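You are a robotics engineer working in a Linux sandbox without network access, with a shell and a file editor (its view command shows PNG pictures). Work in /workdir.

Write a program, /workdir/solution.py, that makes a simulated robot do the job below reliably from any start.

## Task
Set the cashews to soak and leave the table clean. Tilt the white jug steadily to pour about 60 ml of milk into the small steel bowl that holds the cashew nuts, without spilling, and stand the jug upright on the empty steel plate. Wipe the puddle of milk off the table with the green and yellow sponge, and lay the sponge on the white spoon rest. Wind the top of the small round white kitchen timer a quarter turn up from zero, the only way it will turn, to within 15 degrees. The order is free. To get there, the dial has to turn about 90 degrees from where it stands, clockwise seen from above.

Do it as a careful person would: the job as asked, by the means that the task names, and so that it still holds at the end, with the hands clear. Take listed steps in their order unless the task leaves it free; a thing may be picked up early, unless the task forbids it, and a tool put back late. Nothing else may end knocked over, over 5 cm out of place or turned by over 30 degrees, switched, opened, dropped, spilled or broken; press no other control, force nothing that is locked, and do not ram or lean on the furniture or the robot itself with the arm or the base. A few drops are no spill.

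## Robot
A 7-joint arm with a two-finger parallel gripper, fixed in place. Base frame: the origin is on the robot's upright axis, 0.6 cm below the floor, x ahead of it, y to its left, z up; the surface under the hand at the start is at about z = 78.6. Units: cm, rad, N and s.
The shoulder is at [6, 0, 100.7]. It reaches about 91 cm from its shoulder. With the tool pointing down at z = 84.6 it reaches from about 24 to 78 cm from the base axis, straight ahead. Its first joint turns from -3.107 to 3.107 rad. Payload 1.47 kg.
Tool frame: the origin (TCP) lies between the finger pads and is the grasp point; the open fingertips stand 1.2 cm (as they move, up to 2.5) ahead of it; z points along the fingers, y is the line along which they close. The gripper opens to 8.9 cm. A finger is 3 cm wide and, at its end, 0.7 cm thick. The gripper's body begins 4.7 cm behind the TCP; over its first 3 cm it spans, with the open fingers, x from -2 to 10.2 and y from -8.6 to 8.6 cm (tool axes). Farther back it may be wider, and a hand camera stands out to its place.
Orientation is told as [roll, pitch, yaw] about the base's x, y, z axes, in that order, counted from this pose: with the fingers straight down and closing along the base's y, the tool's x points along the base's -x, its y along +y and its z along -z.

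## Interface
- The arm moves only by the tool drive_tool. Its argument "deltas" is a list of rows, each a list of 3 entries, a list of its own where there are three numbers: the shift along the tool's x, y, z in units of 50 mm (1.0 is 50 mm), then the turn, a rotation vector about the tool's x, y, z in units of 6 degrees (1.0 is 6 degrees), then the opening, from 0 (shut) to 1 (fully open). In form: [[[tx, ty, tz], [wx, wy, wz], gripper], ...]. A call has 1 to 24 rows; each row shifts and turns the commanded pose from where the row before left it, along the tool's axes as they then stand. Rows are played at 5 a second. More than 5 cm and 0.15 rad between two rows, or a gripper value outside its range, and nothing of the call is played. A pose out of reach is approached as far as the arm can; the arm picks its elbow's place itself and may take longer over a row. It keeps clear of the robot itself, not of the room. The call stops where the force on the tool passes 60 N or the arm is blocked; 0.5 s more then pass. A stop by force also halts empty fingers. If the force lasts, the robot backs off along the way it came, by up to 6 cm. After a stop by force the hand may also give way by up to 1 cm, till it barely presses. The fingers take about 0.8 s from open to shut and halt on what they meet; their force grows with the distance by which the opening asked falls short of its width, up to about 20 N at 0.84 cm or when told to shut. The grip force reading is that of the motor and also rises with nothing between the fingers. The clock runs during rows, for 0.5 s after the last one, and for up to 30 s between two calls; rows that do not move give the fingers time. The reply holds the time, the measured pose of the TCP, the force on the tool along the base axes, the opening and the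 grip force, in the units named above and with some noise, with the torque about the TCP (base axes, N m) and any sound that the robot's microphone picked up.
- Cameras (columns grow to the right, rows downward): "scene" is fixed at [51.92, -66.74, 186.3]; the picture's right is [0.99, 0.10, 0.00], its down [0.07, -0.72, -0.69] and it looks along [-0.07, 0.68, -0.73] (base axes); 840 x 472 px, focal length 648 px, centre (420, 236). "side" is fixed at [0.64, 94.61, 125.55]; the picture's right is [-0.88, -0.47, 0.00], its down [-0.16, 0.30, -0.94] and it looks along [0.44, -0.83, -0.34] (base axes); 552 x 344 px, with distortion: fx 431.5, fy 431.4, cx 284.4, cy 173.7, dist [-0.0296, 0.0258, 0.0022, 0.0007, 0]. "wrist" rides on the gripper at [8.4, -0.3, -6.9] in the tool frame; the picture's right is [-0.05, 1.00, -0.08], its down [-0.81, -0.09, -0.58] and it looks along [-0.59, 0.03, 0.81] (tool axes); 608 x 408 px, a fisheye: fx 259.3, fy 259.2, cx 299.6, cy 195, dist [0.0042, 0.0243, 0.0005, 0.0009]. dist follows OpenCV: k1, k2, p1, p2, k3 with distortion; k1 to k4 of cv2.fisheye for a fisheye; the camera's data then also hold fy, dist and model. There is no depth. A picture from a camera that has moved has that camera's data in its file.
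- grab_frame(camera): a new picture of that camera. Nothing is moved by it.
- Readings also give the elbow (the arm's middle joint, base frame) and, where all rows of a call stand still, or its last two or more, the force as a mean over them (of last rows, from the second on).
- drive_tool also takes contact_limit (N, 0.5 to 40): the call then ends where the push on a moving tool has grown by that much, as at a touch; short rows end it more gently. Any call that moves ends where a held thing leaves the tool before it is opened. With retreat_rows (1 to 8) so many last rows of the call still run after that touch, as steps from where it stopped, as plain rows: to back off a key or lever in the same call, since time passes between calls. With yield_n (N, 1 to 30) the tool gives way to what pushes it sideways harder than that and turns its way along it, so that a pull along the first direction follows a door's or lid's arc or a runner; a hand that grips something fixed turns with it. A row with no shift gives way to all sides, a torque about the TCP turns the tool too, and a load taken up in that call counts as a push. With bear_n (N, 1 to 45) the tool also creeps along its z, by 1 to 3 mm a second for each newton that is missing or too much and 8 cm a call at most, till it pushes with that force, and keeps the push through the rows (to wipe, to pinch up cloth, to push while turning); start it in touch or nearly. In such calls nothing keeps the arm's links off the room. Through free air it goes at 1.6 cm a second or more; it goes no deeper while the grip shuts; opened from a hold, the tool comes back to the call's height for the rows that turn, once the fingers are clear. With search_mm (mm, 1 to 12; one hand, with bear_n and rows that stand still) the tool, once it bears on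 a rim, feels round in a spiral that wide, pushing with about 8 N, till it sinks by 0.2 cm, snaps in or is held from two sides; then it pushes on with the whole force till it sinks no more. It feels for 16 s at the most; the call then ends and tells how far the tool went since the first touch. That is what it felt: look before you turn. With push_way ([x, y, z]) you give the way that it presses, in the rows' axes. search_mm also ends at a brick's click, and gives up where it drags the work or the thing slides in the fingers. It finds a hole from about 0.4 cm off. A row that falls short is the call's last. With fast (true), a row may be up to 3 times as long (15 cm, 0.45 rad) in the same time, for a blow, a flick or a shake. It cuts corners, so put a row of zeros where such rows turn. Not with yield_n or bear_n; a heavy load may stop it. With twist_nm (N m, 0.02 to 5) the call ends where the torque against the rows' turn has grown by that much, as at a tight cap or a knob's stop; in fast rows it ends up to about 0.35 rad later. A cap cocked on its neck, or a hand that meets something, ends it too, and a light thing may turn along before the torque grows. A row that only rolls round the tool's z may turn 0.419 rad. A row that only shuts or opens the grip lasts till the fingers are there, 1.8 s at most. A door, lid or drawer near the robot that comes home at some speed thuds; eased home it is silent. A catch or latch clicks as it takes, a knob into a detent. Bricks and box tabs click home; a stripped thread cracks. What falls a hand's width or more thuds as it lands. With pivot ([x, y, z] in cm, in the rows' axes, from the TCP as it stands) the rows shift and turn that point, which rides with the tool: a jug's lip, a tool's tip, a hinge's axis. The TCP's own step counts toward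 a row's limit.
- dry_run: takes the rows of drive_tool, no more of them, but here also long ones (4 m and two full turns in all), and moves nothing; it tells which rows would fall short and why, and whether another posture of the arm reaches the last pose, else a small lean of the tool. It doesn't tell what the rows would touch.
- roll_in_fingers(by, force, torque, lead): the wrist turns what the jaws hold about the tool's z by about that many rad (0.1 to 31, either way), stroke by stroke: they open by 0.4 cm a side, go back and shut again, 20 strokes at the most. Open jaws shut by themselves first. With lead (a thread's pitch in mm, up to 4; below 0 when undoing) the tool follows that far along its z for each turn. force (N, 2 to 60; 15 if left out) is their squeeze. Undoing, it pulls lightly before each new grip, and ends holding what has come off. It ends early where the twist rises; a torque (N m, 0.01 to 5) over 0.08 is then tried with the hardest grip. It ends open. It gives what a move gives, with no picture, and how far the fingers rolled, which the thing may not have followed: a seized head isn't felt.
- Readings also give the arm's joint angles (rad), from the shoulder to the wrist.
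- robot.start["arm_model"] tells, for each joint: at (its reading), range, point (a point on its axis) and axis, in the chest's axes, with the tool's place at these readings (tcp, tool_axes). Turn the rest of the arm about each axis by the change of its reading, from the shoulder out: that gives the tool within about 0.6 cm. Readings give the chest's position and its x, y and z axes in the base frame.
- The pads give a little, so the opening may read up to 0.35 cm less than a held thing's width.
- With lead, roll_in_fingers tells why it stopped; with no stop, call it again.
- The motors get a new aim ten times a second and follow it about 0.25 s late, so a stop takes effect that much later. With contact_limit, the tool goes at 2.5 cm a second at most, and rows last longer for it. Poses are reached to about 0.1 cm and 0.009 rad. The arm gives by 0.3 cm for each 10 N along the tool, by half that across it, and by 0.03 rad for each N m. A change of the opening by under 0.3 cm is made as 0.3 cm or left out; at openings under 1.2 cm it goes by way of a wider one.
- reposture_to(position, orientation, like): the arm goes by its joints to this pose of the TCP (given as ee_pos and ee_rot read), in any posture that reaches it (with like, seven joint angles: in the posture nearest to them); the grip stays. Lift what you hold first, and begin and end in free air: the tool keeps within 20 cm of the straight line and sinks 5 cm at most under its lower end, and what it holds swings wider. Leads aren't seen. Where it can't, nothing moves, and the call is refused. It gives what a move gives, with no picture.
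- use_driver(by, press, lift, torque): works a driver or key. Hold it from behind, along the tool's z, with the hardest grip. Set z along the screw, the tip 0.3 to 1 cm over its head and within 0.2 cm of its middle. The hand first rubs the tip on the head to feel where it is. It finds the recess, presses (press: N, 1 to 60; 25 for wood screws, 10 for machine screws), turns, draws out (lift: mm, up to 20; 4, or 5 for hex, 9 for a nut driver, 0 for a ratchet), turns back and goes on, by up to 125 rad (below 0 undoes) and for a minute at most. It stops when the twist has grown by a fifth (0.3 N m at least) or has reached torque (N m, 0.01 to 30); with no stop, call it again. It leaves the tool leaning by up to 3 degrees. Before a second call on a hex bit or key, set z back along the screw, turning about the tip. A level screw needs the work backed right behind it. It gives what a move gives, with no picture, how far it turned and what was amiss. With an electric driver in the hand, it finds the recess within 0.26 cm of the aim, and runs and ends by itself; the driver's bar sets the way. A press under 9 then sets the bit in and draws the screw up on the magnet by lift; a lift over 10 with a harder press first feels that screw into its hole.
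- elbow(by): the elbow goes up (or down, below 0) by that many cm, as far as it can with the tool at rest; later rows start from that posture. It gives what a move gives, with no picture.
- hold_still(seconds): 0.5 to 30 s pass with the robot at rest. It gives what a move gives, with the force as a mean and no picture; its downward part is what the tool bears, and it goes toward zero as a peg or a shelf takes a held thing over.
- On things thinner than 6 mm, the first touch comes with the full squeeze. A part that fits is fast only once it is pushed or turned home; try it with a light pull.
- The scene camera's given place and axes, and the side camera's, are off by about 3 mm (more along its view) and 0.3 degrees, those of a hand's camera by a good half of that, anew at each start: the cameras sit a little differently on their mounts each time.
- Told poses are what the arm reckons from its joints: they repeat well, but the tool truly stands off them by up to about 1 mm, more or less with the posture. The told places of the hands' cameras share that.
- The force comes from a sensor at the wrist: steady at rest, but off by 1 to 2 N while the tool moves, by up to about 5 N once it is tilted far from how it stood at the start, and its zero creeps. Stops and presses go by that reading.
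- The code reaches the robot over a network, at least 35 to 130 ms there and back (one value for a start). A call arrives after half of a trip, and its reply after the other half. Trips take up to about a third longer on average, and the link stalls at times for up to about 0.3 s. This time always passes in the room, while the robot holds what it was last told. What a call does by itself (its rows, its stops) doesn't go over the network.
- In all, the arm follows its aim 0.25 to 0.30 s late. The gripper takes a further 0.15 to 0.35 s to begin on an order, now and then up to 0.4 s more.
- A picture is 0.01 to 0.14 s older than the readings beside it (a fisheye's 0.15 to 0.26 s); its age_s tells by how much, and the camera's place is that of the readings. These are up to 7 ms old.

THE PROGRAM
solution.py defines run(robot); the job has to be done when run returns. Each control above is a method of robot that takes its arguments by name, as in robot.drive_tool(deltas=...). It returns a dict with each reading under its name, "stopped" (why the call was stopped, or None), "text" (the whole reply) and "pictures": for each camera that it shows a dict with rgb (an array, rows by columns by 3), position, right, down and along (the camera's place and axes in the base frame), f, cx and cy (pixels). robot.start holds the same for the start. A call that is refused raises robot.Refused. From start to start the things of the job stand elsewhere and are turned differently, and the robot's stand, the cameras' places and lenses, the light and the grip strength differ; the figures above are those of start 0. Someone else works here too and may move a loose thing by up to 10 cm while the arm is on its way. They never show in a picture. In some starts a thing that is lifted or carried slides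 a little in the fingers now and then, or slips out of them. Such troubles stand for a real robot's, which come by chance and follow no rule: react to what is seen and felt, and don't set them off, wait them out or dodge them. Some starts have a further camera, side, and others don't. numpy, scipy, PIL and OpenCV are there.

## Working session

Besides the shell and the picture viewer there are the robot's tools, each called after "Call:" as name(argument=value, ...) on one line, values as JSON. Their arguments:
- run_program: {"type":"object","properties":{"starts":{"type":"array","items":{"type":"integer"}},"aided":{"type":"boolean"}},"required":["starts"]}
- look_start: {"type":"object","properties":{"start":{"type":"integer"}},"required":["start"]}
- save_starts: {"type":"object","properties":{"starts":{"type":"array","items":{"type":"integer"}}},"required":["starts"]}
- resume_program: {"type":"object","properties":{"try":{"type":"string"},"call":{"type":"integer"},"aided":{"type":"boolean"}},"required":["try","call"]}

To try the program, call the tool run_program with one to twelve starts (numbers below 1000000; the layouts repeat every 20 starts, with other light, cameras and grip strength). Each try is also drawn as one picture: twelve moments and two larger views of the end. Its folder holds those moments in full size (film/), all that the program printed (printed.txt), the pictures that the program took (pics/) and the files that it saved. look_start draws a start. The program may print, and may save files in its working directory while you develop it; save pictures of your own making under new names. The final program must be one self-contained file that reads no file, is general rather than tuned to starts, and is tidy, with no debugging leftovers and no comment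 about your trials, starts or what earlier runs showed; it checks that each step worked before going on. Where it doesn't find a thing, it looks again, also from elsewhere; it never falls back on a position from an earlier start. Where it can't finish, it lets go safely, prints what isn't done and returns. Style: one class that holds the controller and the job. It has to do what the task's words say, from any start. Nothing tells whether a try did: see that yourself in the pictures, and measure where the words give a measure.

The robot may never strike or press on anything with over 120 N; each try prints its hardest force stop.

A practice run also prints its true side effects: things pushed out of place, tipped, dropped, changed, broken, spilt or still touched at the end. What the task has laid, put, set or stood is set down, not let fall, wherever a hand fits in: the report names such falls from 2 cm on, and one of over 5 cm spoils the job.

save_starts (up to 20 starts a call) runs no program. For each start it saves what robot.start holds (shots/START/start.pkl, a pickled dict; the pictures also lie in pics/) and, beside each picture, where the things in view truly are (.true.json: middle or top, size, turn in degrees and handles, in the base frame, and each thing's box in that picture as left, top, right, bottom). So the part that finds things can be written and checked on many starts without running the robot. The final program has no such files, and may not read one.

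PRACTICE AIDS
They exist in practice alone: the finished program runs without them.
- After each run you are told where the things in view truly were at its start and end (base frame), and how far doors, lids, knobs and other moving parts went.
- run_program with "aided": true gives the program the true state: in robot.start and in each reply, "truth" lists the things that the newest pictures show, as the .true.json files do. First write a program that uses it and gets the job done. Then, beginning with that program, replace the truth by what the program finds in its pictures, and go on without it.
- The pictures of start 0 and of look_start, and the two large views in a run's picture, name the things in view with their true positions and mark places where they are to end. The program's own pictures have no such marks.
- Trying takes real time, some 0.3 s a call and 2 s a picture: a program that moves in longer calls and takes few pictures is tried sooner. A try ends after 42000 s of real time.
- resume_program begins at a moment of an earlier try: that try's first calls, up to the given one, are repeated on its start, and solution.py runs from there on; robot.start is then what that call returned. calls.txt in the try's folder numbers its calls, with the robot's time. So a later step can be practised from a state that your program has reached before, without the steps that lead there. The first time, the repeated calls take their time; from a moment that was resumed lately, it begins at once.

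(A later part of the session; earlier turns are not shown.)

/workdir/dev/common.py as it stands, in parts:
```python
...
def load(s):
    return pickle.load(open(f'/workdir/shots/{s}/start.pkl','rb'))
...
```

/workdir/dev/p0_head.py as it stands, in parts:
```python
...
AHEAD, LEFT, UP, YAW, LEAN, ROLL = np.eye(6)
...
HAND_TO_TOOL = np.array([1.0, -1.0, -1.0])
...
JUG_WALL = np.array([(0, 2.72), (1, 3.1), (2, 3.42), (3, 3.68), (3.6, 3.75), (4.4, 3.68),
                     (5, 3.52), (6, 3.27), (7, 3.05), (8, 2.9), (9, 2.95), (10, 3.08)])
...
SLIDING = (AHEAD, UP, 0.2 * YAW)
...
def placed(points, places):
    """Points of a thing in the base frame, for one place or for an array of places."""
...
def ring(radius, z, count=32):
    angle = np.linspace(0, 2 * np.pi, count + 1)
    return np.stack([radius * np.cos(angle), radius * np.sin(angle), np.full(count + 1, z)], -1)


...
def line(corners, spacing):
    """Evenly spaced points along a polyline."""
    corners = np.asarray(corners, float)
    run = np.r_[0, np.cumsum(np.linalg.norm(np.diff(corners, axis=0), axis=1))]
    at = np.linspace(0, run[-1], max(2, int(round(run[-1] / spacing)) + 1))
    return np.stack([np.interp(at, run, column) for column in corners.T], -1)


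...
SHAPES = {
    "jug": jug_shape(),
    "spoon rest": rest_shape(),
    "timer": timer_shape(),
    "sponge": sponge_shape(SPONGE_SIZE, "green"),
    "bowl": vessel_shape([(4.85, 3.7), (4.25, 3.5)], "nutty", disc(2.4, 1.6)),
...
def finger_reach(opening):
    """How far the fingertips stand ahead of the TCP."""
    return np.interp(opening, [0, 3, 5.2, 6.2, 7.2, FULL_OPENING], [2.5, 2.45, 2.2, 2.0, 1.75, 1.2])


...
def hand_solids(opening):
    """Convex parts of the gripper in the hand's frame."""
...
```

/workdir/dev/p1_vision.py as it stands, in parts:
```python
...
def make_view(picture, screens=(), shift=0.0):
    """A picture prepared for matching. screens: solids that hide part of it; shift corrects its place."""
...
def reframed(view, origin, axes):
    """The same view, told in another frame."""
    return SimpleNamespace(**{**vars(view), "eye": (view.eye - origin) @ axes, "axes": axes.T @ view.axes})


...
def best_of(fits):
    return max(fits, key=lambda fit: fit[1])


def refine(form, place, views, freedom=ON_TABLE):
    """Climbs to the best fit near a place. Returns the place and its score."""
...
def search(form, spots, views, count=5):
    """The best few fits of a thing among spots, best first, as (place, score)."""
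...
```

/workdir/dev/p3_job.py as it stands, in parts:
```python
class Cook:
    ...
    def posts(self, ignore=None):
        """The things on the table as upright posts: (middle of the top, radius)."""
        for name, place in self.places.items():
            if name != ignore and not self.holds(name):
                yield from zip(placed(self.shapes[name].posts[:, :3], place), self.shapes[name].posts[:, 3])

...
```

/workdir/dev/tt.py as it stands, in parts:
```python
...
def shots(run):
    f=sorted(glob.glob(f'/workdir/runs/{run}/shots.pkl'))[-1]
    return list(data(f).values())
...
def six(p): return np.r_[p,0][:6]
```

```bash
cd /workdir/runs; for d in 011_start44 011_start45 013_start52 013_start53 015_start52 016_start60 016_start65 017_start70 017_start74 028_start52; do echo == $d; grep -E 'check_hold|lift|holds|stopped' $d/log.txt | grep -E ' op [5-7]\.[0-9]+ [12][0-9]|stopped' | cut -c1-190; done
```

```text
== 011_start44
58.0 #10 check_hold -> True [-0.12, 0.0, -5.98, 0.02, -0.05] op 7.19 27.8 true [1.91, 0.06, -1.24] 0 lean 0.11
110.8 #12 check_hold -> False [-0.12, 0.0, -5.98, 0.02, -0.05] op 7.19 28.0 true [1.87, 0.07, -1.2] 33 lean 32.72
128.2 #13 check_hold -> False [-0.12, 0.0, -5.98, 0.02, -0.05] op 7.19 28.2 true [1.88, 0.01, -1.23] 57 lean 56.95
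185.3 #16 check_hold -> True [-0.56, 0.0, -6.86, 0.03, -0.11] op 6.83 28.2 true [1.71, 0.1, -2.34] 0 lean 2.81
  stopped stopped in row 7: the force on the tool changed by as much as was asked; the commanded pose now lies on the row's line, as far along as the tool got [72.62, 16.16, 85.88, 0.21, 0.1
== 011_start45
55.1 #9 check_hold -> True [-0.2, 0.0, -7.16, 0.03, -0.02] op 6.85 27.9 true [1.84, 0.04, -2.19] 0 lean 0.11
107.8 #11 check_hold -> False [-0.2, 0.0, -7.16, 0.03, -0.02] op 6.85 27.8 true [1.85, -0.01, -2.15] 31 lean 31.23
124.9 #12 check_hold -> False [-0.2, 0.0, -7.16, 0.03, -0.02] op 6.85 27.9 true [1.89, -0.01, -2.24] 56 lean 55.52
180.9 #15 check_hold -> False [-0.2, 0.0, -7.16, 0.03, -0.02] op 6.8 27.9 true [1.84, 0.05, -2.19] 2 lean 1.38
  stopped stopped in row 9: the force on the tool changed by as much as was asked; the commanded pose now lies on the row's line, as far along as the tool got [64.26, 23.79, 85.46, 0.35, 0.0
== 013_start52
69.5 #12 check_hold -> True [-0.76, 0.0, -9.22, 0.14, 0.0] op 6.11 27.8 true [-0.76, 0.25, -9.08] 0 lean 0.11
156.4 #33 check_hold -> True [0.0, 0.0, -6.56, -0.01, 0.0] op 7.01 28.0 true [-0.08, -0.09, -6.66] 1 lean -0.29
== 013_start53
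66.1 #11 check_hold -> False [-0.0, -0.0, -6.13, -0.0, -0.0] op 7.2 28.1 true [0.02, -0.0, -6.17] 0 lean -0.11
75.2 #13 check_hold -> True [-0.12, 0.0, -6.53, 0.0, 0.0] op 7.08 28.0 true [-0.05, 0.05, -6.51] 31 lean 30.48
92.4 #15 check_hold -> False [-0.12, 0.0, -6.53, 0.0, 0.0] op 7.08 27.7 true [-0.02, -0.02, -6.51] 0 lean 0.0
== 015_start52
77.9 #14 check_hold -> False [-0.0, -0.0, -6.14, -0.0, -0.0] op 7.07 28.1 true [-0.05, -0.07, -6.55] 0 lean -0.52
77.9 #14 lift jug ->  [-0.0, -0.0, -6.14, -0.0, -0.0] op 7.07 28.1 true [-0.05, -0.07, -6.55] 0 lean -0.52
87.4 #16 check_hold -> True [-0.12, 0.0, -6.66, 0.0, 0.0] op 7.07 27.6 true [-0.08, -0.09, -6.46] 0 lean 0.0
94.0 #18 check_hold -> False [-0.12, 0.0, -6.66, 0.0, 0.0] op 7.07 28.0 true [0.06, -0.06, -6.54] 30 lean 30.31
108.0 #19 check_hold -> True [-0.08, 0.0, -7.38, -0.01, 0.0] op 6.85 28.1 true [-0.09, -0.11, -7.15] 1 lean -0.06
115.1 #21 check_hold -> False [-0.08, 0.0, -7.38, -0.01, 0.0] op 6.85 28.0 true [-0.06, -0.05, -7.21] 1 lean -0.11
== 016_start60
  !!stopped stopped in row 5: the held thing left the tool; the commanded pose is now the measured one [63.01, 1.56, 87.9] [0.2, -0.6, 0.5] 5.88 23.2
71.0 lift jug !!RAISED RuntimeError('a move was stopped in row 5: the held thing left the tool; the commanded pose is now the measured one')
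71.0 pour_milk !!RAISED RuntimeError('a move was stopped in row 5: the held thing left the tool; the commanded pose is now the measured one')
71.0 soak_cashews !!RAISED RuntimeError('a move was stopped in row 5: the held thing left the tool; the commanded pose is now the measured one')
72.0 #10 check_hold -> True [-2.24, 0.0, -9.22, -0.06, 0.0] op 5.88 22.8 true [-2.26, -0.13, -9.3] 0 lean 0.0
89.0 #12 check_hold -> False [-2.24, 0.0, -9.22, -0.06, 0.0] op 5.88 23.0 true [-2.33, -0.14, -9.28] 0 lean 0.17
90.3 #13 check_hold -> False [-2.24, 0.0, -9.22, -0.06, 0.0] op 5.88 22.9 true [-2.33, -0.14, -9.28] 0 lean 0.17
  !!stopped stopped in row 5: the held thing left the tool; the commanded pose is now the measured one [58.11, 3.63, 87.78] [0.0, -0.3, 0.4] 6.15 27.9
120.1 lift jug !!RAISED RuntimeError('a move was stopped in row 5: the held thing left the tool; the commanded pose is now the measured one')
120.1 pour_milk !!RAISED RuntimeError('a move was stopped in row 5: the held thing left the tool; the commanded pose is now the measured one')
120.1 soak_cashews !!RAISED RuntimeError('a move was stopped in row 5: the held thing left the tool; the commanded pose is now the measured one')
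121.2 #18 check_hold -> True [-0.12, 0.0, -9.16, 0.02, 0.0] op 6.15 27.5 true [-0.11, -0.0, -9.18] 0 lean -0.0
134.1 #20 check_hold -> False [-0.12, 0.0, -9.16, 0.02, 0.0] op 6.15 28.1 true [-0.06, -0.01, -9.21] 0 lean 0.11
135.4 #21 check_hold -> False [-0.12, 0.0, -9.16, 0.02, 0.0] op 6.15 27.9 true [-0.06, -0.01, -9.21] 0 lean 0.11
166.2 #26 check_hold -> False [-0.0, -0.0, -6.14, -0.0, -0.0] op 7.21 28.1 true [-0.09, -0.03, -6.21] 0 lean 0.11
166.2 #26 lift jug ->  [-0.0, -0.0, -6.14, -0.0, -0.0] op 7.21 28.1 true [-0.09, -0.03, -6.21] 0 lean 0.11
177.8 #28 check_hold -> False [-0.0, -0.0, -6.14, -0.0, -0.0] op 7.21 27.7 true [-0.13, 0.01, -6.2] 0 lean -0.11
184.1 #30 check_hold -> True [-0.16, 0.0, -6.7, 0.0, 0.0] op 7.04 27.6 true [-0.2, -0.04, -6.8] 28 lean 30.71
202.4 #32 check_hold -> False [-0.16, 0.0, -6.7, 0.0, 0.0] op 7.04 27.7 true [-0.17, -0.02, -6.87] 3 lean -0.23
== 016_start65
71.0 #10 check_hold -> False [-0.0, -0.0, -6.14, -0.0, -0.0] op 7.18 27.7 true [-0.03, 0.09, -6.26] 0 lean 0.0
71.0 #10 lift jug ->  [-0.0, -0.0, -6.14, -0.0, -0.0] op 7.18 27.7 true [-0.03, 0.09, -6.26] 0 lean 0.0
83.7 #12 check_hold -> False [-0.0, -0.0, -6.14, -0.0, -0.0] op 7.18 28.0 true [0.05, -0.02, -6.25] 0 lean -0.11
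90.2 #14 check_hold -> False [-0.0, -0.0, -6.14, -0.0, -0.0] op 7.18 27.8 true [-0.09, -0.04, -6.28] 31 lean 30.83
108.2 #16 check_hold -> True [-0.12, 0.0, -6.7, 0.01, 0.0] op 7.03 27.9 true [-0.04, -0.03, -6.7] 0 lean 0.11
== 017_start70
57.6 #10 check_hold -> False [-0.0, -0.0, -5.98, -0.0, -0.0] op 7.28 19.4 true [-0.14, 0.01, -5.95] 0 lean -0.0
57.6 #10 lift jug ->  [-0.0, -0.0, -5.98, -0.0, -0.0] op 7.28 19.4 true [-0.14, 0.01, -5.95] 0 lean -0.0
70.3 #12 check_hold -> False [-0.0, -0.0, -5.98, -0.0, -0.0] op 7.28 20.0 true [-0.05, 0.03, -5.97] 0 lean 0.0
76.5 #14 check_hold -> False [-0.0, -0.0, -5.98, -0.0, -0.0] op 7.28 20.0 true [0.0, 0.05, -6.05] 31 lean 31.28
91.1 #15 check_hold -> True [0.0, 0.0, -6.66, 0.0, 0.0] op 7.0 19.5 true [-0.06, 0.05, -6.74] 1 lean 0.52
95.3 #16 check_hold -> True [-0.12, 0.0, -7.26, 0.0, 0.0] op 6.83 19.6 true [-0.13, 0.02, -7.25] 3 lean 0.23
101.5 #18 check_hold -> False [-0.12, 0.0, -7.26, 0.0, 0.0] op 6.83 20.5 true [-0.12, -0.02, -7.26] 3 lean 0.23
== 017_start74
60.8 #10 check_hold -> False [-0.0, -0.0, -6.01, -0.0, -0.0] op 7.24 27.7 true [-0.05, -0.06, -6.04] 0 lean -0.11
60.8 #10 lift jug ->  [-0.0, -0.0, -6.01, -0.0, -0.0] op 7.24 27.7 true [-0.05, -0.06, -6.04] 0 lean -0.11
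73.2 #12 check_hold -> False [-0.0, -0.0, -6.01, -0.0, -0.0] op 7.24 28.2 true [-0.24, 0.08, -6.05] 0 lean 0.0
79.7 #14 check_hold -> False [-0.0, -0.0, -6.01, -0.0, -0.0] op 7.24 27.8 true [-0.16, 0.03, -5.99] 31 lean 30.88
91.1 #15 check_hold -> True [-0.2, 0.0, -6.93, 0.02, 0.0] op 7.0 27.8 true [-0.25, 0.09, -6.77] 1 lean -0.11
101.5 #17 check_hold -> False [-0.2, 0.0, -6.93, 0.02, 0.0] op 7.0 27.6 true [-0.24, -0.05, -6.77] 1 lean -0.11
== 028_start52
60.9 #10 check_hold -> False [0.15, 0.07, -5.86, -0.2, 0.01, -0.0] op 7.2 28.1 true-est [-0.05, 0.01, 0.08] 0 est [-0.0, 0.0] fit [0.07, 0.07, -5.94, -0.2, 0.01, -0.0]
60.9 #10 lift jug ->  [0.15, 0.07, -5.86, -0.2, 0.01, -0.0] op 7.2 28.1 true-est [-0.05, 0.01, 0.08] 0 est [-0.0, 0.0] fit [0.07, 0.07, -5.94, -0.2, 0.01, -0.0]
70.5 #12 check_hold -> False [0.15, 0.07, -5.86, -0.2, 0.01, -0.0] op 7.2 27.8 true-est [-0.08, -0.07, 0.07] 0 est [-0.17, -0.03] fit [0.11, 0.07, -5.74, -0.2, 0.01, -0.0]
102.2 #14 check_hold -> True [0.03, 0.07, -6.38, -0.21, 0.01, -0.0] op 7.04 28.3 true-est [-0.04, -0.07, 0.14] 30 est [30.1, 0.73] fit [0.03, 0.07, -6.38, -0.21, 0.01, -0.0]
146.5 #16 check_hold -> False [0.03, 0.07, -6.38, -0.21, 0.01, -0.0] op 6.91 27.5 true-est [-0.06, -0.12, -0.13] 0 est [-0.09, -0.14] fit [0.03, 0.07, -6.7, -0.2, 0.01, -0.0]
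  !!stopped stopped in row 2: the held thing left the tool; the commanded pose is now the measured one [19.99, 44.79, 86.48] [0.0, -0.7, 2.4] 3.12 0.1
  !!stopped stopped in row 4: the held thing left the tool; the commanded pose is now the measured one [21.05, 46.09, 86.54] [0.5, 0.0, 0.9] 3.28 0.1
```

```bash
cd /workdir/dev
cat > t19.py <<'E'
from tt import *
import sys
# collect in-hand shots
out=[]
for f in sorted(glob.glob('/workdir/runs/0*/shots.pkl')):
    run=f.split('/')[-2]
    if run[:3] not in('013','015','016','017','023','028'): continue
    try: S=pickle.load(open(f,'rb'))
    except Exception as e: print(run,e); continue
    for p in S:
        if p.get('held') and ('check_hold' in p['by']):
            n=p['held']['name']; t=p['now'].get({'jug':'milk jug'}.get(n,n))
            if t: out.append((run,p))
print(len(out)); pickle.dump(out,open('/workdir/dev/held.pkl','wb'))
print(out[0][1]['held'],out[-1][1]['held'])
import collections; print(collections.Counter((r[:3],p['held']['name']) for r,p in out))
E
python t19.py; ls -la held.pkl
```

```text
419
{'name': 'jug', 'place': array([-0.  , -0.  , -6.06, -0.  , -0.  ]), 'source': array([ 39.88      , -37.52      ,  77.48      ,  -3.45258265,
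         0.        ])} {'name': 'jug', 'place': array([ 2.36529515e-02, -2.75398135e-02, -1.29297758e+01, -9.05643402e-02,
       -1.57559048e-03, -2.34893888e-03]), 'taken': array([-9.63470485e-02, -2.75398135e-02, -5.88977579e+00, -1.94564340e-01,
       -1.57559048e-03, -2.34893888e-03]), 'opening': 6.12, 'source': array([63.04      ,  1.52      , 78.68      , -2.90015314,  0.        ,
        0.        ])}
Counter({('028', 'jug'): 106, ('017', 'jug'): 83, ('016', 'jug'): 38, ('017', 'sponge'): 36, ('028', 'sponge'): 31, ('023', 'jug'): 30, ('013', 'sponge'): 29, ('016', 'sponge'): 25, ('013', 'jug'): 20, ('015', 'jug'): 9, ('015', 'sponge'): 6, ('023', 'sponge'): 6})
-rw-r--r-- 1 agent agent 153184790 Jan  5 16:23 held.pkl
```

```bash
cd /workdir/dev; cat > t20.py <<'E'
from tt import *
import sys
D=pickle.load(open('held.pkl','rb'))
def prep(p):
    p=dict(p); p['rgb']=cv2.imdecode(p['rgb'],1); t,R=p['tool']; F=R*HAND_TO_TOOL
    v=reframed(make_view(p,[x@F.T+t for x in hand_solids(p['opening'])],F@p['shift']),t,F)
    n=p['held']['name']; T=p['now'][{'jug':'milk jug'}.get(n,n)]
    pts=(np.array([T['centre']]+(T['handles'] if n=='jug' else []))-t)@F
    own=[[1.83,0,5],[7.13,0,6.3]] if n=='jug' else [[0,0,1.58]]
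    taken=six(p['held'].get('taken',-(6.1 if n=='jug' else 3.0)*UP))
    return v,n,pts,own,taken,six(p['held']['place'])
def fit(form,views,guess,taken):
    seats, freedom = [taken], SLIDING
    if abs(taken[5]) > 0.1:
        seats, freedom = [taken, taken * (1 - LEFT - ROLL)], (*SLIDING, taken * (LEFT + ROLL))
    slides = [seat + x * AHEAD - drop * UP for seat, x, drop in product(seats, (0, -1, 1), (0, 1.2, 2.4, 3.6, 4.8))
              if form.posts[0, 2] + taken[2] - drop > -2.0]
    a = best_of(refine(form, start, views, freedom) for start in [guess]+slides)
    tips=[]
    for lean,drop in product((-.8,-.55,-.3,.3),(0.6,1.8,3.0,4.2)):
        s=seats[-1]-drop*UP; d=-1.8-s[2]
        tips.append(s+lean*LEAN+d*(np.sin(lean)*AHEAD+(1-np.cos(lean))*UP))
    b = best_of(refine(form, start, views, (*freedom, 0.2 * LEAN+1.4*AHEAD)) for start in tips)
    return a,b
if __name__=='__main__':
  R=[]
  for i,(run,p) in enumerate(D):
    if i%2!=int(sys.argv[1]): continue
    v,n,pts,own,taken,guess=prep(p); t0=time.time()
    a,b=fit(SHAPES[n],[v],taken,taken)
    e=[np.linalg.norm(placed(own,q[0])-pts,axis=1).max() for q in (a,b)]
    print(i,run,p['tag'],n,p['opening'],'up %.2f e %.1f'%(a[1],e[0]),np.round(a[0],1),'tip %.2f e %.1f'%(b[1],e[1]),np.round(b[0],2),'%.1fs'%(time.time()-t0),flush=True)
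E
(python t20.py 0 > o0.txt & python t20.py 1 > o1.txt; wait); cat o0.txt o1.txt | sort -n > o.txt; wc -l o.txt; head -3 o.txt; python - <<'E'
import re
for l in open('/workdir/dev/o.txt'):
    m=re.search(r'up (\S+) e (\S+).*tip (\S+) e (\S+)',l); u,eu,t,et=map(float,m.groups())
    if ' jug ' in l and (eu>0.6 or (t>u+.02 and et>.6)): print(l.strip())
E
```

```text
419 o.txt
0 013_start49 11 jug 7.23 up 0.57 e 0.2 [-0.1  0.  -6.2 -0.   0.   0. ] tip 0.55 e 0.2 [-0.09  0.   -6.15 -0.02 -0.    0.  ] 0.5s
1 013_start49 13 jug 7.23 up 0.58 e 0.1 [-0.  0. -6. -0.  0.  0.] tip 0.32 e 1.0 [-0.47  0.   -6.04 -0.02 -0.13  0.  ] 0.5s
2 013_start49 15 jug 7.23 up 0.44 e 0.2 [-0.1  0.  -6.2  0.   0.   0. ] tip 0.43 e 0.2 [-0.07  0.   -6.14 -0.01 -0.01  0.  ] 0.5s
116 016_start64 16 jug 7.25 up 0.42 e 0.3 [-0.1  0.  -6.2  0.   0.   0. ] tip 0.54 e 1.4 [ 1.97  0.   -7.2   0.01  0.38  0.  ] 0.5s
255 023_start69 29 jug 6.07 up 0.55 e 0.7 [-0.1  0.1 -8.9  0.2  0.   0. ] tip 0.66 e 0.3 [-0.24  0.09 -8.96  0.19 -0.04  0.02] 1.3s
327 028_start70 11 jug 5.85 up 0.30 e 2.2 [ -0.8  -0.  -12.4  -0.2   0.   -0. ] tip 0.36 e 7.1 [ 0.96 -0.03 -8.62 -0.19  0.18 -0.  ] 0.5s
331 028_start70 21 jug 6.97 up 0.31 e 3.6 [ -0.3   0.1 -11.2  -0.2  -0.    0. ] tip 0.34 e 2.5 [-1.68  0.06 -9.37 -0.19 -0.3   0.  ] 0.5s
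332 028_start70 23 jug 6.97 up 0.36 e 4.2 [-0.3  0.1 -5.8 -0.2 -0.   0. ] tip 0.44 e 0.4 [-2.08  0.06 -6.89 -0.15 -0.41  0.  ] 0.5s
333 028_start70 24 jug 6.97 up 0.34 e 4.2 [-0.3  0.1 -5.8 -0.2 -0.   0. ] tip 0.45 e 0.4 [-2.06  0.06 -6.95 -0.15 -0.4   0.  ] 0.5s
334 028_start70 25 jug 6.77 up 0.33 e 3.8 [ -0.1   0.1 -12.   -0.3  -0.    0. ] tip 0.32 e 2.4 [-1.54  0.06 -9.86 -0.2  -0.26  0.  ] 0.5s
335 028_start70 26 jug 6.77 up 0.36 e 3.6 [ -0.2   0.1 -11.7  -0.3  -0.    0. ] tip 0.31 e 2.5 [-1.58  0.06 -9.94 -0.2  -0.26  0.  ] 0.5s
336 028_start70 27 jug 6.49 up 0.29 e 3.9 [ -0.3   0.1 -12.7  -0.3  -0.    0. ] tip 0.38 e 0.7 [-2.39  0.06 -8.17 -0.22 -0.45  0.  ] 0.5s
337 028_start70 28 jug 6.26 up 0.29 e 4.9 [-0.1  0.1 -6.7 -0.3 -0.   0. ] tip 0.30 e 0.7 [-2.26  0.06 -7.33 -0.24 -0.46  0.  ] 0.5s
338 028_start70 30 jug 6.26 up 0.30 e 6.2 [ 0.3  0.1 -5.5 -0.3 -0.   0. ] tip 0.34 e 0.8 [-2.34  0.06 -7.15 -0.24 -0.48  0.  ] 0.5s
339 028_start70 31 jug 6.26 up 0.32 e 3.4 [ -0.1   0.1 -12.7  -0.4  -0.    0. ] tip 0.34 e 0.6 [-2.29  0.06 -7.39 -0.24 -0.46  0.  ] 0.5s
341 028_start76 12 jug 6.94 up 0.32 e 2.8 [ -0.   -0.  -10.4  -0.2   0.    0. ] tip 0.39 e 1.4 [-2.04 -0.02 -6.55 -0.   -0.42  0.  ] 0.5s
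342 028_start76 13 jug 6.94 up 0.30 e 2.8 [  0.   -0.  -10.4  -0.2   0.    0. ] tip 0.36 e 0.8 [-1.53 -0.02 -6.04 -0.11 -0.4   0.  ] 0.6s
343 028_start76 14 jug 6.94 up 0.30 e 2.9 [ -0.7  -0.  -10.4  -0.2   0.    0. ] tip 0.36 e 2.6 [ -0.25  -0.02 -10.12  -0.22  -0.03   0.  ] 0.5s
344 028_start76 15 jug 6.94 up 0.29 e 2.4 [  0.1  -0.  -10.1  -0.2   0.    0. ] tip 0.36 e 2.7 [ -0.52  -0.02 -10.16  -0.23  -0.08   0.  ] 0.6s
345 028_start76 16 jug 6.94 up 0.30 e 2.5 [  0.1  -0.  -10.1  -0.2   0.    0. ] tip 0.36 e 2.7 [ -0.52  -0.02 -10.16  -0.23  -0.08   0.  ] 0.5s
346 028_start76 18 jug 6.86 up 0.32 e 2.9 [ 1.8 -0.  -9.5  0.   0.   0. ] tip 0.43 e 1.5 [-2.45 -0.02 -6.39  0.01 -0.51  0.  ] 0.6s
347 028_start76 19 jug 6.86 up 0.27 e 2.8 [ -0.1  -0.  -10.8  -0.2   0.    0. ] tip 0.34 e 2.8 [ -1.67  -0.02 -10.06  -0.2   -0.25   0.  ] 0.5s
348 028_start76 20 jug 6.86 up 0.29 e 4.8 [-0.3 -0.  -5.8 -0.2  0.   0. ] tip 0.34 e 2.7 [ -1.2   -0.02 -10.28  -0.21  -0.17   0.  ] 0.5s
349 028_start76 21 jug 6.86 up 0.29 e 2.9 [ -0.1  -0.  -10.8  -0.2   0.    0. ] tip 0.33 e 2.5 [-1.65 -0.02 -9.82 -0.2  -0.26  0.  ] 0.5s
350 028_start76 23 jug 6.86 up 0.27 e 3.0 [ -0.1  -0.  -11.   -0.2   0.    0. ] tip 0.42 e 1.4 [-2.39 -0.02 -6.31 -0.   -0.51  0.  ] 0.6s
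351 028_start76 24 jug 6.86 up 0.28 e 3.0 [ -0.1  -0.  -10.9  -0.2   0.    0. ] tip 0.34 e 3.0 [ -1.49  -0.02 -10.4   -0.21  -0.22   0.  ] 0.5s
352 028_start76 25 jug 6.86 up 0.29 e 4.8 [-0.3 -0.  -5.9 -0.1  0.   0. ] tip 0.34 e 3.0 [ -1.59  -0.02 -10.42  -0.21  -0.23   0.  ] 0.6s
353 028_start76 26 jug 6.86 up 0.30 e 4.9 [-0.3 -0.  -5.8 -0.1  0.   0. ] tip 0.34 e 3.0 [ -1.53  -0.02 -10.42  -0.21  -0.23   0.  ] 0.5s
354 028_start76 28 jug 6.75 up 0.32 e 3.8 [ 2.2 -0.  -9.6  0.1  0.   0. ] tip 0.47 e 1.4 [-2.7  -0.02 -6.6  -0.   -0.57  0.  ] 0.5s
355 028_start76 29 jug 6.75 up 0.26 e 2.9 [ -0.2  -0.  -11.3  -0.2   0.    0. ] tip 0.41 e 2.7 [ -2.09  -0.02 -10.16  -0.18  -0.33   0.  ] 0.5s
356 028_start76 30 jug 6.75 up 0.29 e 2.5 [ -0.1  -0.  -10.9  -0.2   0.    0. ] tip 0.42 e 3.0 [ -2.02  -0.02 -10.62  -0.19  -0.31   0.  ] 0.6s
357 028_start76 31 jug 6.75 up 0.30 e 2.4 [  0.1  -0.  -10.8  -0.2   0.    0. ] tip 0.40 e 2.9 [ -1.62  -0.02 -10.76  -0.19  -0.23   0.  ] 0.5s
358 028_start76 33 jug 6.75 up 0.30 e 2.5 [ -0.1  -0.  -10.9  -0.2   0.    0. ] tip 0.39 e 1.7 [-2.77 -0.02 -6.81  0.03 -0.55  0.  ] 0.6s
359 028_start76 34 jug 6.75 up 0.31 e 2.3 [ -0.1  -0.  -10.7  -0.2   0.    0. ] tip 0.39 e 3.0 [ -2.09  -0.02 -10.64  -0.19  -0.31   0.  ] 0.5s
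360 028_start76 35 jug 6.75 up 0.28 e 2.6 [ -0.2  -0.  -10.9  -0.2   0.    0. ] tip 0.39 e 3.1 [ -2.1   -0.02 -10.6   -0.19  -0.31   0.  ] 0.6s
361 028_start76 36 jug 6.75 up 0.29 e 2.5 [ -0.2  -0.  -10.9  -0.2   0.    0. ] tip 0.40 e 3.1 [ -2.1   -0.02 -10.6   -0.19  -0.31   0.  ] 0.5s
362 028_start76 38 jug 6.75 up 0.31 e 2.6 [ -0.1  -0.  -11.   -0.2   0.    0. ] tip 0.42 e 1.4 [-2.73 -0.02 -6.63 -0.   -0.57  0.  ] 0.6s
363 028_start76 39 jug 6.75 up 0.31 e 2.4 [ -0.1  -0.  -10.9  -0.2   0.    0. ] tip 0.41 e 3.1 [ -2.1   -0.02 -10.64  -0.19  -0.31   0.  ] 0.5s
364 028_start76 40 jug 6.75 up 0.31 e 2.4 [ -0.1  -0.  -10.9  -0.2   0.    0. ] tip 0.41 e 3.0 [ -2.1   -0.02 -10.6   -0.19  -0.31   0.  ] 0.6s
365 028_start76 41 jug 6.75 up 0.31 e 2.4 [ -0.1  -0.  -10.9  -0.2   0.    0. ] tip 0.40 e 3.0 [ -2.06  -0.02 -10.66  -0.19  -0.31   0.  ] 0.5s
366 028_start76 43 jug 6.63 up 0.31 e 2.9 [ -0.4  -0.  -11.8  -0.2   0.    0. ] tip 0.40 e 3.4 [ -2.76  -0.02 -11.08  -0.18  -0.4    0.  ] 0.6s
367 028_start76 44 jug 6.63 up 0.29 e 7.6 [ 0.9 -0.  -4.7 -0.2  0.   0. ] tip 0.41 e 2.3 [-2.92 -0.02 -9.72 -0.16 -0.47  0.  ] 0.5s
368 028_start76 45 jug 6.63 up 0.28 e 2.7 [ -0.3  -0.  -11.5  -0.2   0.    0. ] tip 0.41 e 2.0 [-2.93 -0.02 -9.36 -0.15 -0.48  0.  ] 0.6s
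369 028_start76 47 jug 6.63 up 0.29 e 2.7 [ -0.3  -0.  -11.5  -0.2   0.    0. ] tip 0.40 e 3.6 [ -2.76  -0.02 -11.26  -0.19  -0.4    0.  ] 0.5s
370 028_start76 48 jug 6.63 up 0.33 e 7.7 [ 0.9 -0.  -4.8 -0.2  0.   0. ] tip 0.40 e 3.5 [ -2.85  -0.02 -11.12  -0.18  -0.41   0.  ] 0.6s
371 028_start76 49 jug 6.63 up 0.28 e 3.2 [ -0.4  -0.  -12.1  -0.2   0.    0. ] tip 0.40 e 2.1 [-3.02 -0.02 -9.46 -0.15 -0.49  0.  ] 0.5s
372 028_start76 51 jug 6.63 up 0.30 e 3.0 [ -0.4  -0.  -11.8  -0.2   0.    0. ] tip 0.39 e 2.1 [-3.05 -0.02 -9.34 -0.15 -0.5   0.  ] 0.6s
373 028_start76 52 jug 6.63 up 0.29 e 2.9 [ -0.3  -0.  -11.7  -0.2   0.    0. ] tip 0.40 e 3.6 [ -2.7   -0.02 -11.24  -0.19  -0.39   0.  ] 0.5s
374 028_start76 53 jug 6.63 up 0.30 e 2.7 [ -0.3  -0.  -11.5  -0.2   0.    0. ] tip 0.41 e 2.3 [-2.93 -0.02 -9.64 -0.16 -0.48  0.  ] 0.6s
375 028_start76 55 jug 6.63 up 0.30 e 2.6 [ -0.4  -0.  -11.5  -0.2   0.    0. ] tip 0.40 e 2.1 [-3.   -0.02 -9.53 -0.16 -0.48  0.  ] 0.5s
376 028_start76 56 jug 6.63 up 0.30 e 3.0 [ -0.4  -0.  -11.9  -0.2   0.    0. ] tip 0.40 e 2.1 [-3.02 -0.02 -9.42 -0.15 -0.49  0.  ] 0.6s
377 028_start76 57 jug 6.63 up 0.28 e 3.0 [ -0.4  -0.  -11.8  -0.2   0.    0. ] tip 0.40 e 3.5 [ -2.81  -0.02 -11.08  -0.18  -0.41   0.  ] 0.6s
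378 028_start76 59 jug 6.63 up 0.30 e 2.9 [ -0.4  -0.  -11.7  -0.2   0.    0. ] tip 0.41 e 3.4 [ -2.79  -0.02 -11.06  -0.18  -0.41   0.  ] 0.5s
379 028_start76 60 jug 6.63 up 0.29 e 7.3 [ 0.8 -0.  -5.2 -0.2  0.   0. ] tip 0.42 e 3.4 [ -2.87  -0.02 -11.04  -0.18  -0.42   0.  ] 0.5s
380 028_start76 61 jug 6.63 up 0.28 e 3.0 [ -0.4  -0.  -11.8  -0.2   0.    0. ] tip 0.41 e 3.5 [ -2.81  -0.02 -11.08  -0.18  -0.41   0.  ] 0.6s
381 028_start76 62 jug 6.32 up 0.30 e 7.5 [ 0.4 -0.  -5.8 -0.1  0.   0. ] tip 0.43 e 2.3 [ -3.33  -0.02 -10.12  -0.15  -0.53   0.  ] 0.5s
382 028_start76 64 jug 6.32 up 0.36 e 7.2 [ 0.3 -0.  -6.1 -0.2  0.   0. ] tip 0.43 e 3.9 [ -3.16  -0.02 -12.12  -0.18  -0.44   0.  ] 0.6s
383 028_start76 65 jug 6.32 up 0.35 e 7.2 [ 0.3 -0.  -6.1 -0.2  0.   0. ] tip 0.47 e 3.1 [ -3.25  -0.02 -11.12  -0.17  -0.49   0.  ] 0.6s
388 028_start77 20 jug 7.52 up 0.40 e 0.3 [-0.1 -0.5 -6.1 -0.2  0.  -0.1] tip 0.49 e 1.2 [ 2.29 -0.46 -6.84 -0.26  0.4  -0.13] 1.4s
416 028_start80 11 jug 6.12 up 0.35 e 3.2 [  0.   -0.  -12.9  -0.1  -0.   -0. ] tip 0.40 e 2.7 [ -0.35  -0.03 -12.12  -0.24  -0.14  -0.  ] 0.6s
417 028_start80 13 jug 6.12 up 0.34 e 3.3 [  0.4  -0.  -13.   -0.3  -0.   -0. ] tip 0.41 e 2.1 [-3.17 -0.03 -7.39 -0.   -0.66 -0.  ] 0.5s
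418 028_start80 14 jug 6.12 up 0.34 e 3.3 [  0.4  -0.  -13.   -0.3  -0.   -0. ] tip 0.44 e 2.5 [-3.79 -0.03 -6.95 -0.   -0.75 -0.  ] 0.5s
```

```bash
cd /workdir/dev; cat > t21.py <<'E'
from t20 import *
SKIN={'jug':np.vstack([ring(r,z) for z,r in line(JUG_WALL,.1)]),'sponge':line(SHAPES['sponge'].lines[0],.3)}
def width(n,place,opening):
    x,y,z=placed(SKIN[n],place).T
    y=y[(np.abs(x)<1.5)&(np.abs(z+finger_reach(opening)-2)<2)]
    return np.ptp(y) if len(y) else 0.
def fit(n,views,guess,taken,opening,give):
    form=SHAPES[n]
    def misfit(place): return max(abs(width(n,place,opening)-give-opening)-.15,0)
    def best(starts,freedom):
        fits=[refine(form,s,views,freedom) for s in sorted(starts,key=misfit)[:12]]
        return best_of((p,s-.5*misfit(p)) for p,s in fits)
    seats, freedom = [taken], SLIDING
    if abs(taken[5]) > 0.1:
        seats, freedom = [taken, taken * (1 - LEFT - ROLL)], (*SLIDING, taken * (LEFT + ROLL))
    slides = [seat + x * AHEAD - drop * UP for drop, seat, x in product(np.arange(0,5,.8), seats, (0, -1, 1))]
    a = best([guess]+slides,freedom)
    tips=[]
    for drop,lean in product(np.arange(0,5,.8),(-.75,-.5,-.25,.25)):
        s=seats[-1]-drop*UP; d=-1.8-s[2]
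        tips.append(s+lean*LEAN+d*(np.sin(lean)*AHEAD+(1-np.cos(lean))*UP))
    b = best(tips,(*freedom, 0.2 * LEAN+1.2*AHEAD))
    return a,b
if __name__=='__main__':
  for i,(run,p) in enumerate(D):
    if i%2!=int(sys.argv[1]): continue
    v,n,pts,own,taken,guess=prep(p); t0=time.time()
    a,b=fit(n,[v],taken,taken,p['opening'],.13 if n=='jug' else 6.35-p['opening'])
    e=[np.linalg.norm(placed(own,q[0])-pts,axis=1).max() for q in (a,b)]
    print(i,run,p['tag'],n,p['opening'],'up %.2f e %.1f'%(a[1],e[0]),np.round(a[0],1),'w %.2f'%width(n,a[0],p['opening']),'tip %.2f e %.1f'%(b[1],e[1]),np.round(b[0],2),'%.1fs'%(time.time()-t0),flush=True)
E
cat > ev.py <<'E'
import re
k=0
for l in open('/workdir/dev/o.txt'):
    m=re.search(r'up (\S+) e (\S+).*tip (\S+) e (\S+)',l); u,eu,t,et=map(float,m.groups())
    if ' jug ' in l and (eu>0.6 or (t>u+.02 and et>.6)):
        k+=1
        if 'start76' not in l or k%5==0: print(re.sub(' +',' ',l.strip()))
    if ' sponge ' in l and (eu>0.7 or (t>u+.08 and et>.7)): print(re.sub(' +',' ',l.strip()))
E
(python t21.py 0 > o0.txt & python t21.py 1 > o1.txt; wait); cat o0.txt o1.txt | sort -n > o.txt; python ev.py; grep ' jug ' o.txt | awk '{print $5}' > /dev/null; python - <<'E'
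import re,collections,numpy as np
d=collections.defaultdict(list)
for l in open('/workdir/dev/o.txt'):
    m=re.search(r'jug (\S+) up (\S+) e (\S+).* w (\S+)',l)
    if m:
        o,s,e,w=map(float,m.groups())
        if e<.6: d[round(o,1)].append((w-o,s))
for k in sorted(d): a=np.array(d[k]); print(k,len(a),a.min(0).round(2),a.mean(0).round(2),a.max(0).round(2))
E
```

```text
153 017_start66 12 jug 7.21 up 0.43 e 0.2 [-0.2 0. -6. 0. 0. 0. ] w 7.37 tip 0.48 e 1.8 [-2.79 0. -2.6 0. -0.56 0. ] 0.4s
216 017_start70 31 sponge 4.83 up 0.39 e 0.2 [ 0.2 0. -3.1 0. 0. 0. ] w 6.35 tip 0.48 e 1.1 [-0.51 0. -4.18 -0.02 -0.32 0. ] 0.2s
255 023_start69 29 jug 6.07 up 0.55 e 0.7 [-0.1 0.1 -8.9 0.2 0. 0. ] w 6.21 tip 0.66 e 0.3 [-0.3 0.09 -8.98 0.19 -0.04 0.02] 0.9s
327 028_start70 11 jug 5.85 up 0.25 e 5.4 [-0.4 -0. -9.2 -0.2 0. -0. ] w 6.16 tip 0.35 e 2.1 [ -4.12 -0.03 -10.4 -0.12 -0.65 -0. ] 0.5s
331 028_start70 21 jug 6.97 up 0.18 e 3.9 [-0.5 0.1 -6.1 -0.2 -0. 0. ] w 7.37 tip 0.33 e 0.4 [-2.27 0.06 -5.94 -0.15 -0.47 0. ] 0.4s
332 028_start70 23 jug 6.97 up 0.27 e 4.2 [-0.3 0.1 -5.8 -0.2 -0. 0. ] w 7.42 tip 0.41 e 0.3 [-2. 0.06 -6.61 -0.15 -0.4 0. ] 0.4s
333 028_start70 24 jug 6.97 up 0.26 e 4.2 [-0.3 0.1 -5.8 -0.2 -0. 0. ] w 7.42 tip 0.42 e 0.3 [-2.37 0.06 -6.19 -0.15 -0.48 0. ] 0.4s
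334 028_start70 25 jug 6.77 up 0.18 e 3.8 [ 0.3 0.1 -6.8 -0.2 -0. 0. ] w 7.04 tip 0.27 e 0.3 [-2.3 0.06 -6.63 -0.16 -0.45 0. ] 0.4s
335 028_start70 26 jug 6.77 up 0.15 e 4.1 [ 1.8 0.1 -6.9 -0.4 -0. 0. ] w 6.86 tip 0.30 e 0.3 [-2.39 0.06 -6.58 -0.16 -0.47 0. ] 0.4s
336 028_start70 27 jug 6.49 up 0.21 e 3.3 [ 0.5 0.1 -8. -0.3 -0. 0. ] w 6.46 tip 0.37 e 0.7 [-2.45 0.06 -8.13 -0.21 -0.46 0. ] 0.4s
337 028_start70 28 jug 6.26 up 0.24 e 3.9 [-0.5 0.1 -7.7 -0.3 -0. 0. ] w 6.64 tip 0.29 e 2.9 [-4.61 0.06 -8.62 -0.2 -0.62 0. ] 0.4s
338 028_start70 30 jug 6.26 up 0.29 e 3.8 [-0.6 0.1 -7.9 -0.3 -0. 0. ] w 6.55 tip 0.28 e 0.9 [-2.52 0.06 -8.53 -0.25 -0.49 0. ] 0.4s
339 028_start70 31 jug 6.26 up 0.31 e 3.8 [-0.6 0.1 -7.9 -0.3 -0. 0. ] w 6.55 tip 0.28 e 0.6 [-1.72 0.06 -8.95 -0.29 -0.33 0. ] 0.4s
343 028_start76 14 jug 6.94 up 0.16 e 4.2 [-0.2 -0. -5.8 -0.2 0. 0. ] w 7.42 tip 0.26 e 0.7 [-1.73 -0.02 -6.15 -0.11 -0.4 0. ] 0.4s
348 028_start76 20 jug 6.86 up 0.15 e 4.8 [-0.3 -0. -5.8 -0.2 0. 0. ] w 7.42 tip 0.28 e 0.8 [-2.01 -0.02 -6.13 -0.11 -0.47 0. ] 0.4s
353 028_start76 26 jug 6.86 up 0.16 e 4.9 [-0.3 -0. -5.8 -0.1 0. 0. ] w 7.42 tip 0.28 e 0.6 [-2.11 -0.02 -6.74 -0.11 -0.42 0. ] 0.4s
358 028_start76 33 jug 6.75 up 0.04 e 3.7 [ 0.5 -0. -7.8 -0.3 0. 0. ] w 6.53 tip 0.39 e 1.7 [-2.68 -0.02 -6.69 0.03 -0.54 0. ] 0.4s
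363 028_start76 39 jug 6.75 up 0.05 e 5.4 [-0.8 -0. -6.1 -0.1 0. 0. ] w 7.37 tip 0.30 e 0.9 [-2.32 -0.02 -6.31 -0.1 -0.52 0. ] 0.4s
368 028_start76 45 jug 6.63 up 0.17 e 5.9 [ 2.3 -0. -7.2 -0.3 0. 0. ] w 6.57 tip 0.37 e 7.8 [-0.3 -0.02 -7.24 -0.57 0.37 0. ] 0.4s
373 028_start76 52 jug 6.63 up 0.20 e 4.8 [-0.7 -0. -7.5 -0.2 0. 0. ] w 6.70 tip 0.27 e 0.9 [-2.86 -0.02 -6.39 -0.14 -0.59 0. ] 0.4s
378 028_start76 59 jug 6.63 up 0.20 e 5.1 [ 0.1 -0. -7.3 -0.2 0. 0. ] w 6.85 tip 0.26 e 2.2 [-4.75 -0.02 -7.48 -0.14 -0.72 0. ] 0.4s
383 028_start76 65 jug 6.32 up 0.25 e 5.2 [-0.3 -0. -8. -0.2 0. 0. ] w 6.51 tip 0.33 e 2.3 [ -3.28 -0.02 -10.27 -0.16 -0.52 0. ] 0.5s
391 028_start77 32 sponge 4.83 up 0.59 e 2.5 [-1.9 0.1 -4. 0. -0. -0. ] w 6.38 tip 0.70 e 0.2 [ 0.33 0.11 -3.08 -0.03 -0.04 -0. ] 0.2s
392 028_start77 33 sponge 4.83 up 0.60 e 2.5 [-1.9 0.1 -4. -0. -0. -0. ] w 6.37 tip 0.70 e 0.2 [ 0.33 0.11 -3.07 -0.03 -0.04 -0. ] 0.2s
394 028_start77 39 sponge 4.8 up 0.55 e 2.4 [-2. 0.1 -4. 0. 0. 0. ] w 6.47 tip 0.68 e 0.1 [ 0.23 0.1 -3.13 -0.05 -0.04 0. ] 0.2s
395 028_start77 40 sponge 4.8 up 0.54 e 2.5 [-2.1 0.1 -4. 0. 0. 0. ] w 6.45 tip 0.68 e 0.1 [ 0.23 0.1 -3.13 -0.05 -0.04 0. ] 0.2s
416 028_start80 11 jug 6.12 up 0.26 e 2.2 [ -0.8 -0. -10.3 -0.2 -0. -0. ] w 6.16 tip 0.27 e 2.3 [-3.49 -0.03 -9.41 -0.16 -0.56 -0. ] 0.5s
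417 028_start80 13 jug 6.12 up 0.22 e 3.0 [-0.5 -0. -9.4 -0.2 -0. -0. ] w 6.16 tip 0.29 e 0.8 [-1.73 -0.03 -9.34 -0.19 -0.41 -0. ] 0.4s
418 028_start80 14 jug 6.12 up 0.22 e 3.0 [-0.5 -0. -9.4 -0.2 -0. -0. ] w 6.16 tip 0.31 e 1.7 [ -2.35 -0.03 -10.08 -0.19 -0.42 -0. ] 0.4s
5.9 3 [-0.2   0.43] [-0.13  0.48] [0.01 0.58]
6.0 13 [0.11 0.5 ] [0.11 0.57] [0.14 0.62]
6.1 18 [0.01 0.53] [0.04 0.61] [0.1  0.71]
6.2 23 [-0.02  0.55] [-0.    0.65] [0.01 0.69]
6.5 2 [0.05 0.47] [0.05 0.47] [0.05 0.47]
6.8 4 [-0.1  0.4] [-0.05  0.49] [0.02 0.56]
6.9 1 [0.18 0.58] [0.18 0.58] [0.18 0.58]
7.0 8 [-0.06  0.38] [0.07 0.48] [0.21 0.59]
7.1 14 [0.02 0.38] [0.17 0.49] [0.29 0.69]
7.2 108 [0.   0.28] [0.13 0.52] [0.25 0.7 ]
7.3 14 [0.04 0.42] [0.08 0.53] [0.13 0.66]
7.5 8 [-0.1   0.37] [-0.03  0.41] [0.06 0.43]
7.6 9 [-0.23  0.29] [-0.13  0.39] [0.12 0.52]
7.7 2 [-0.08  0.37] [-0.05  0.4 ] [-0.01  0.42]
```

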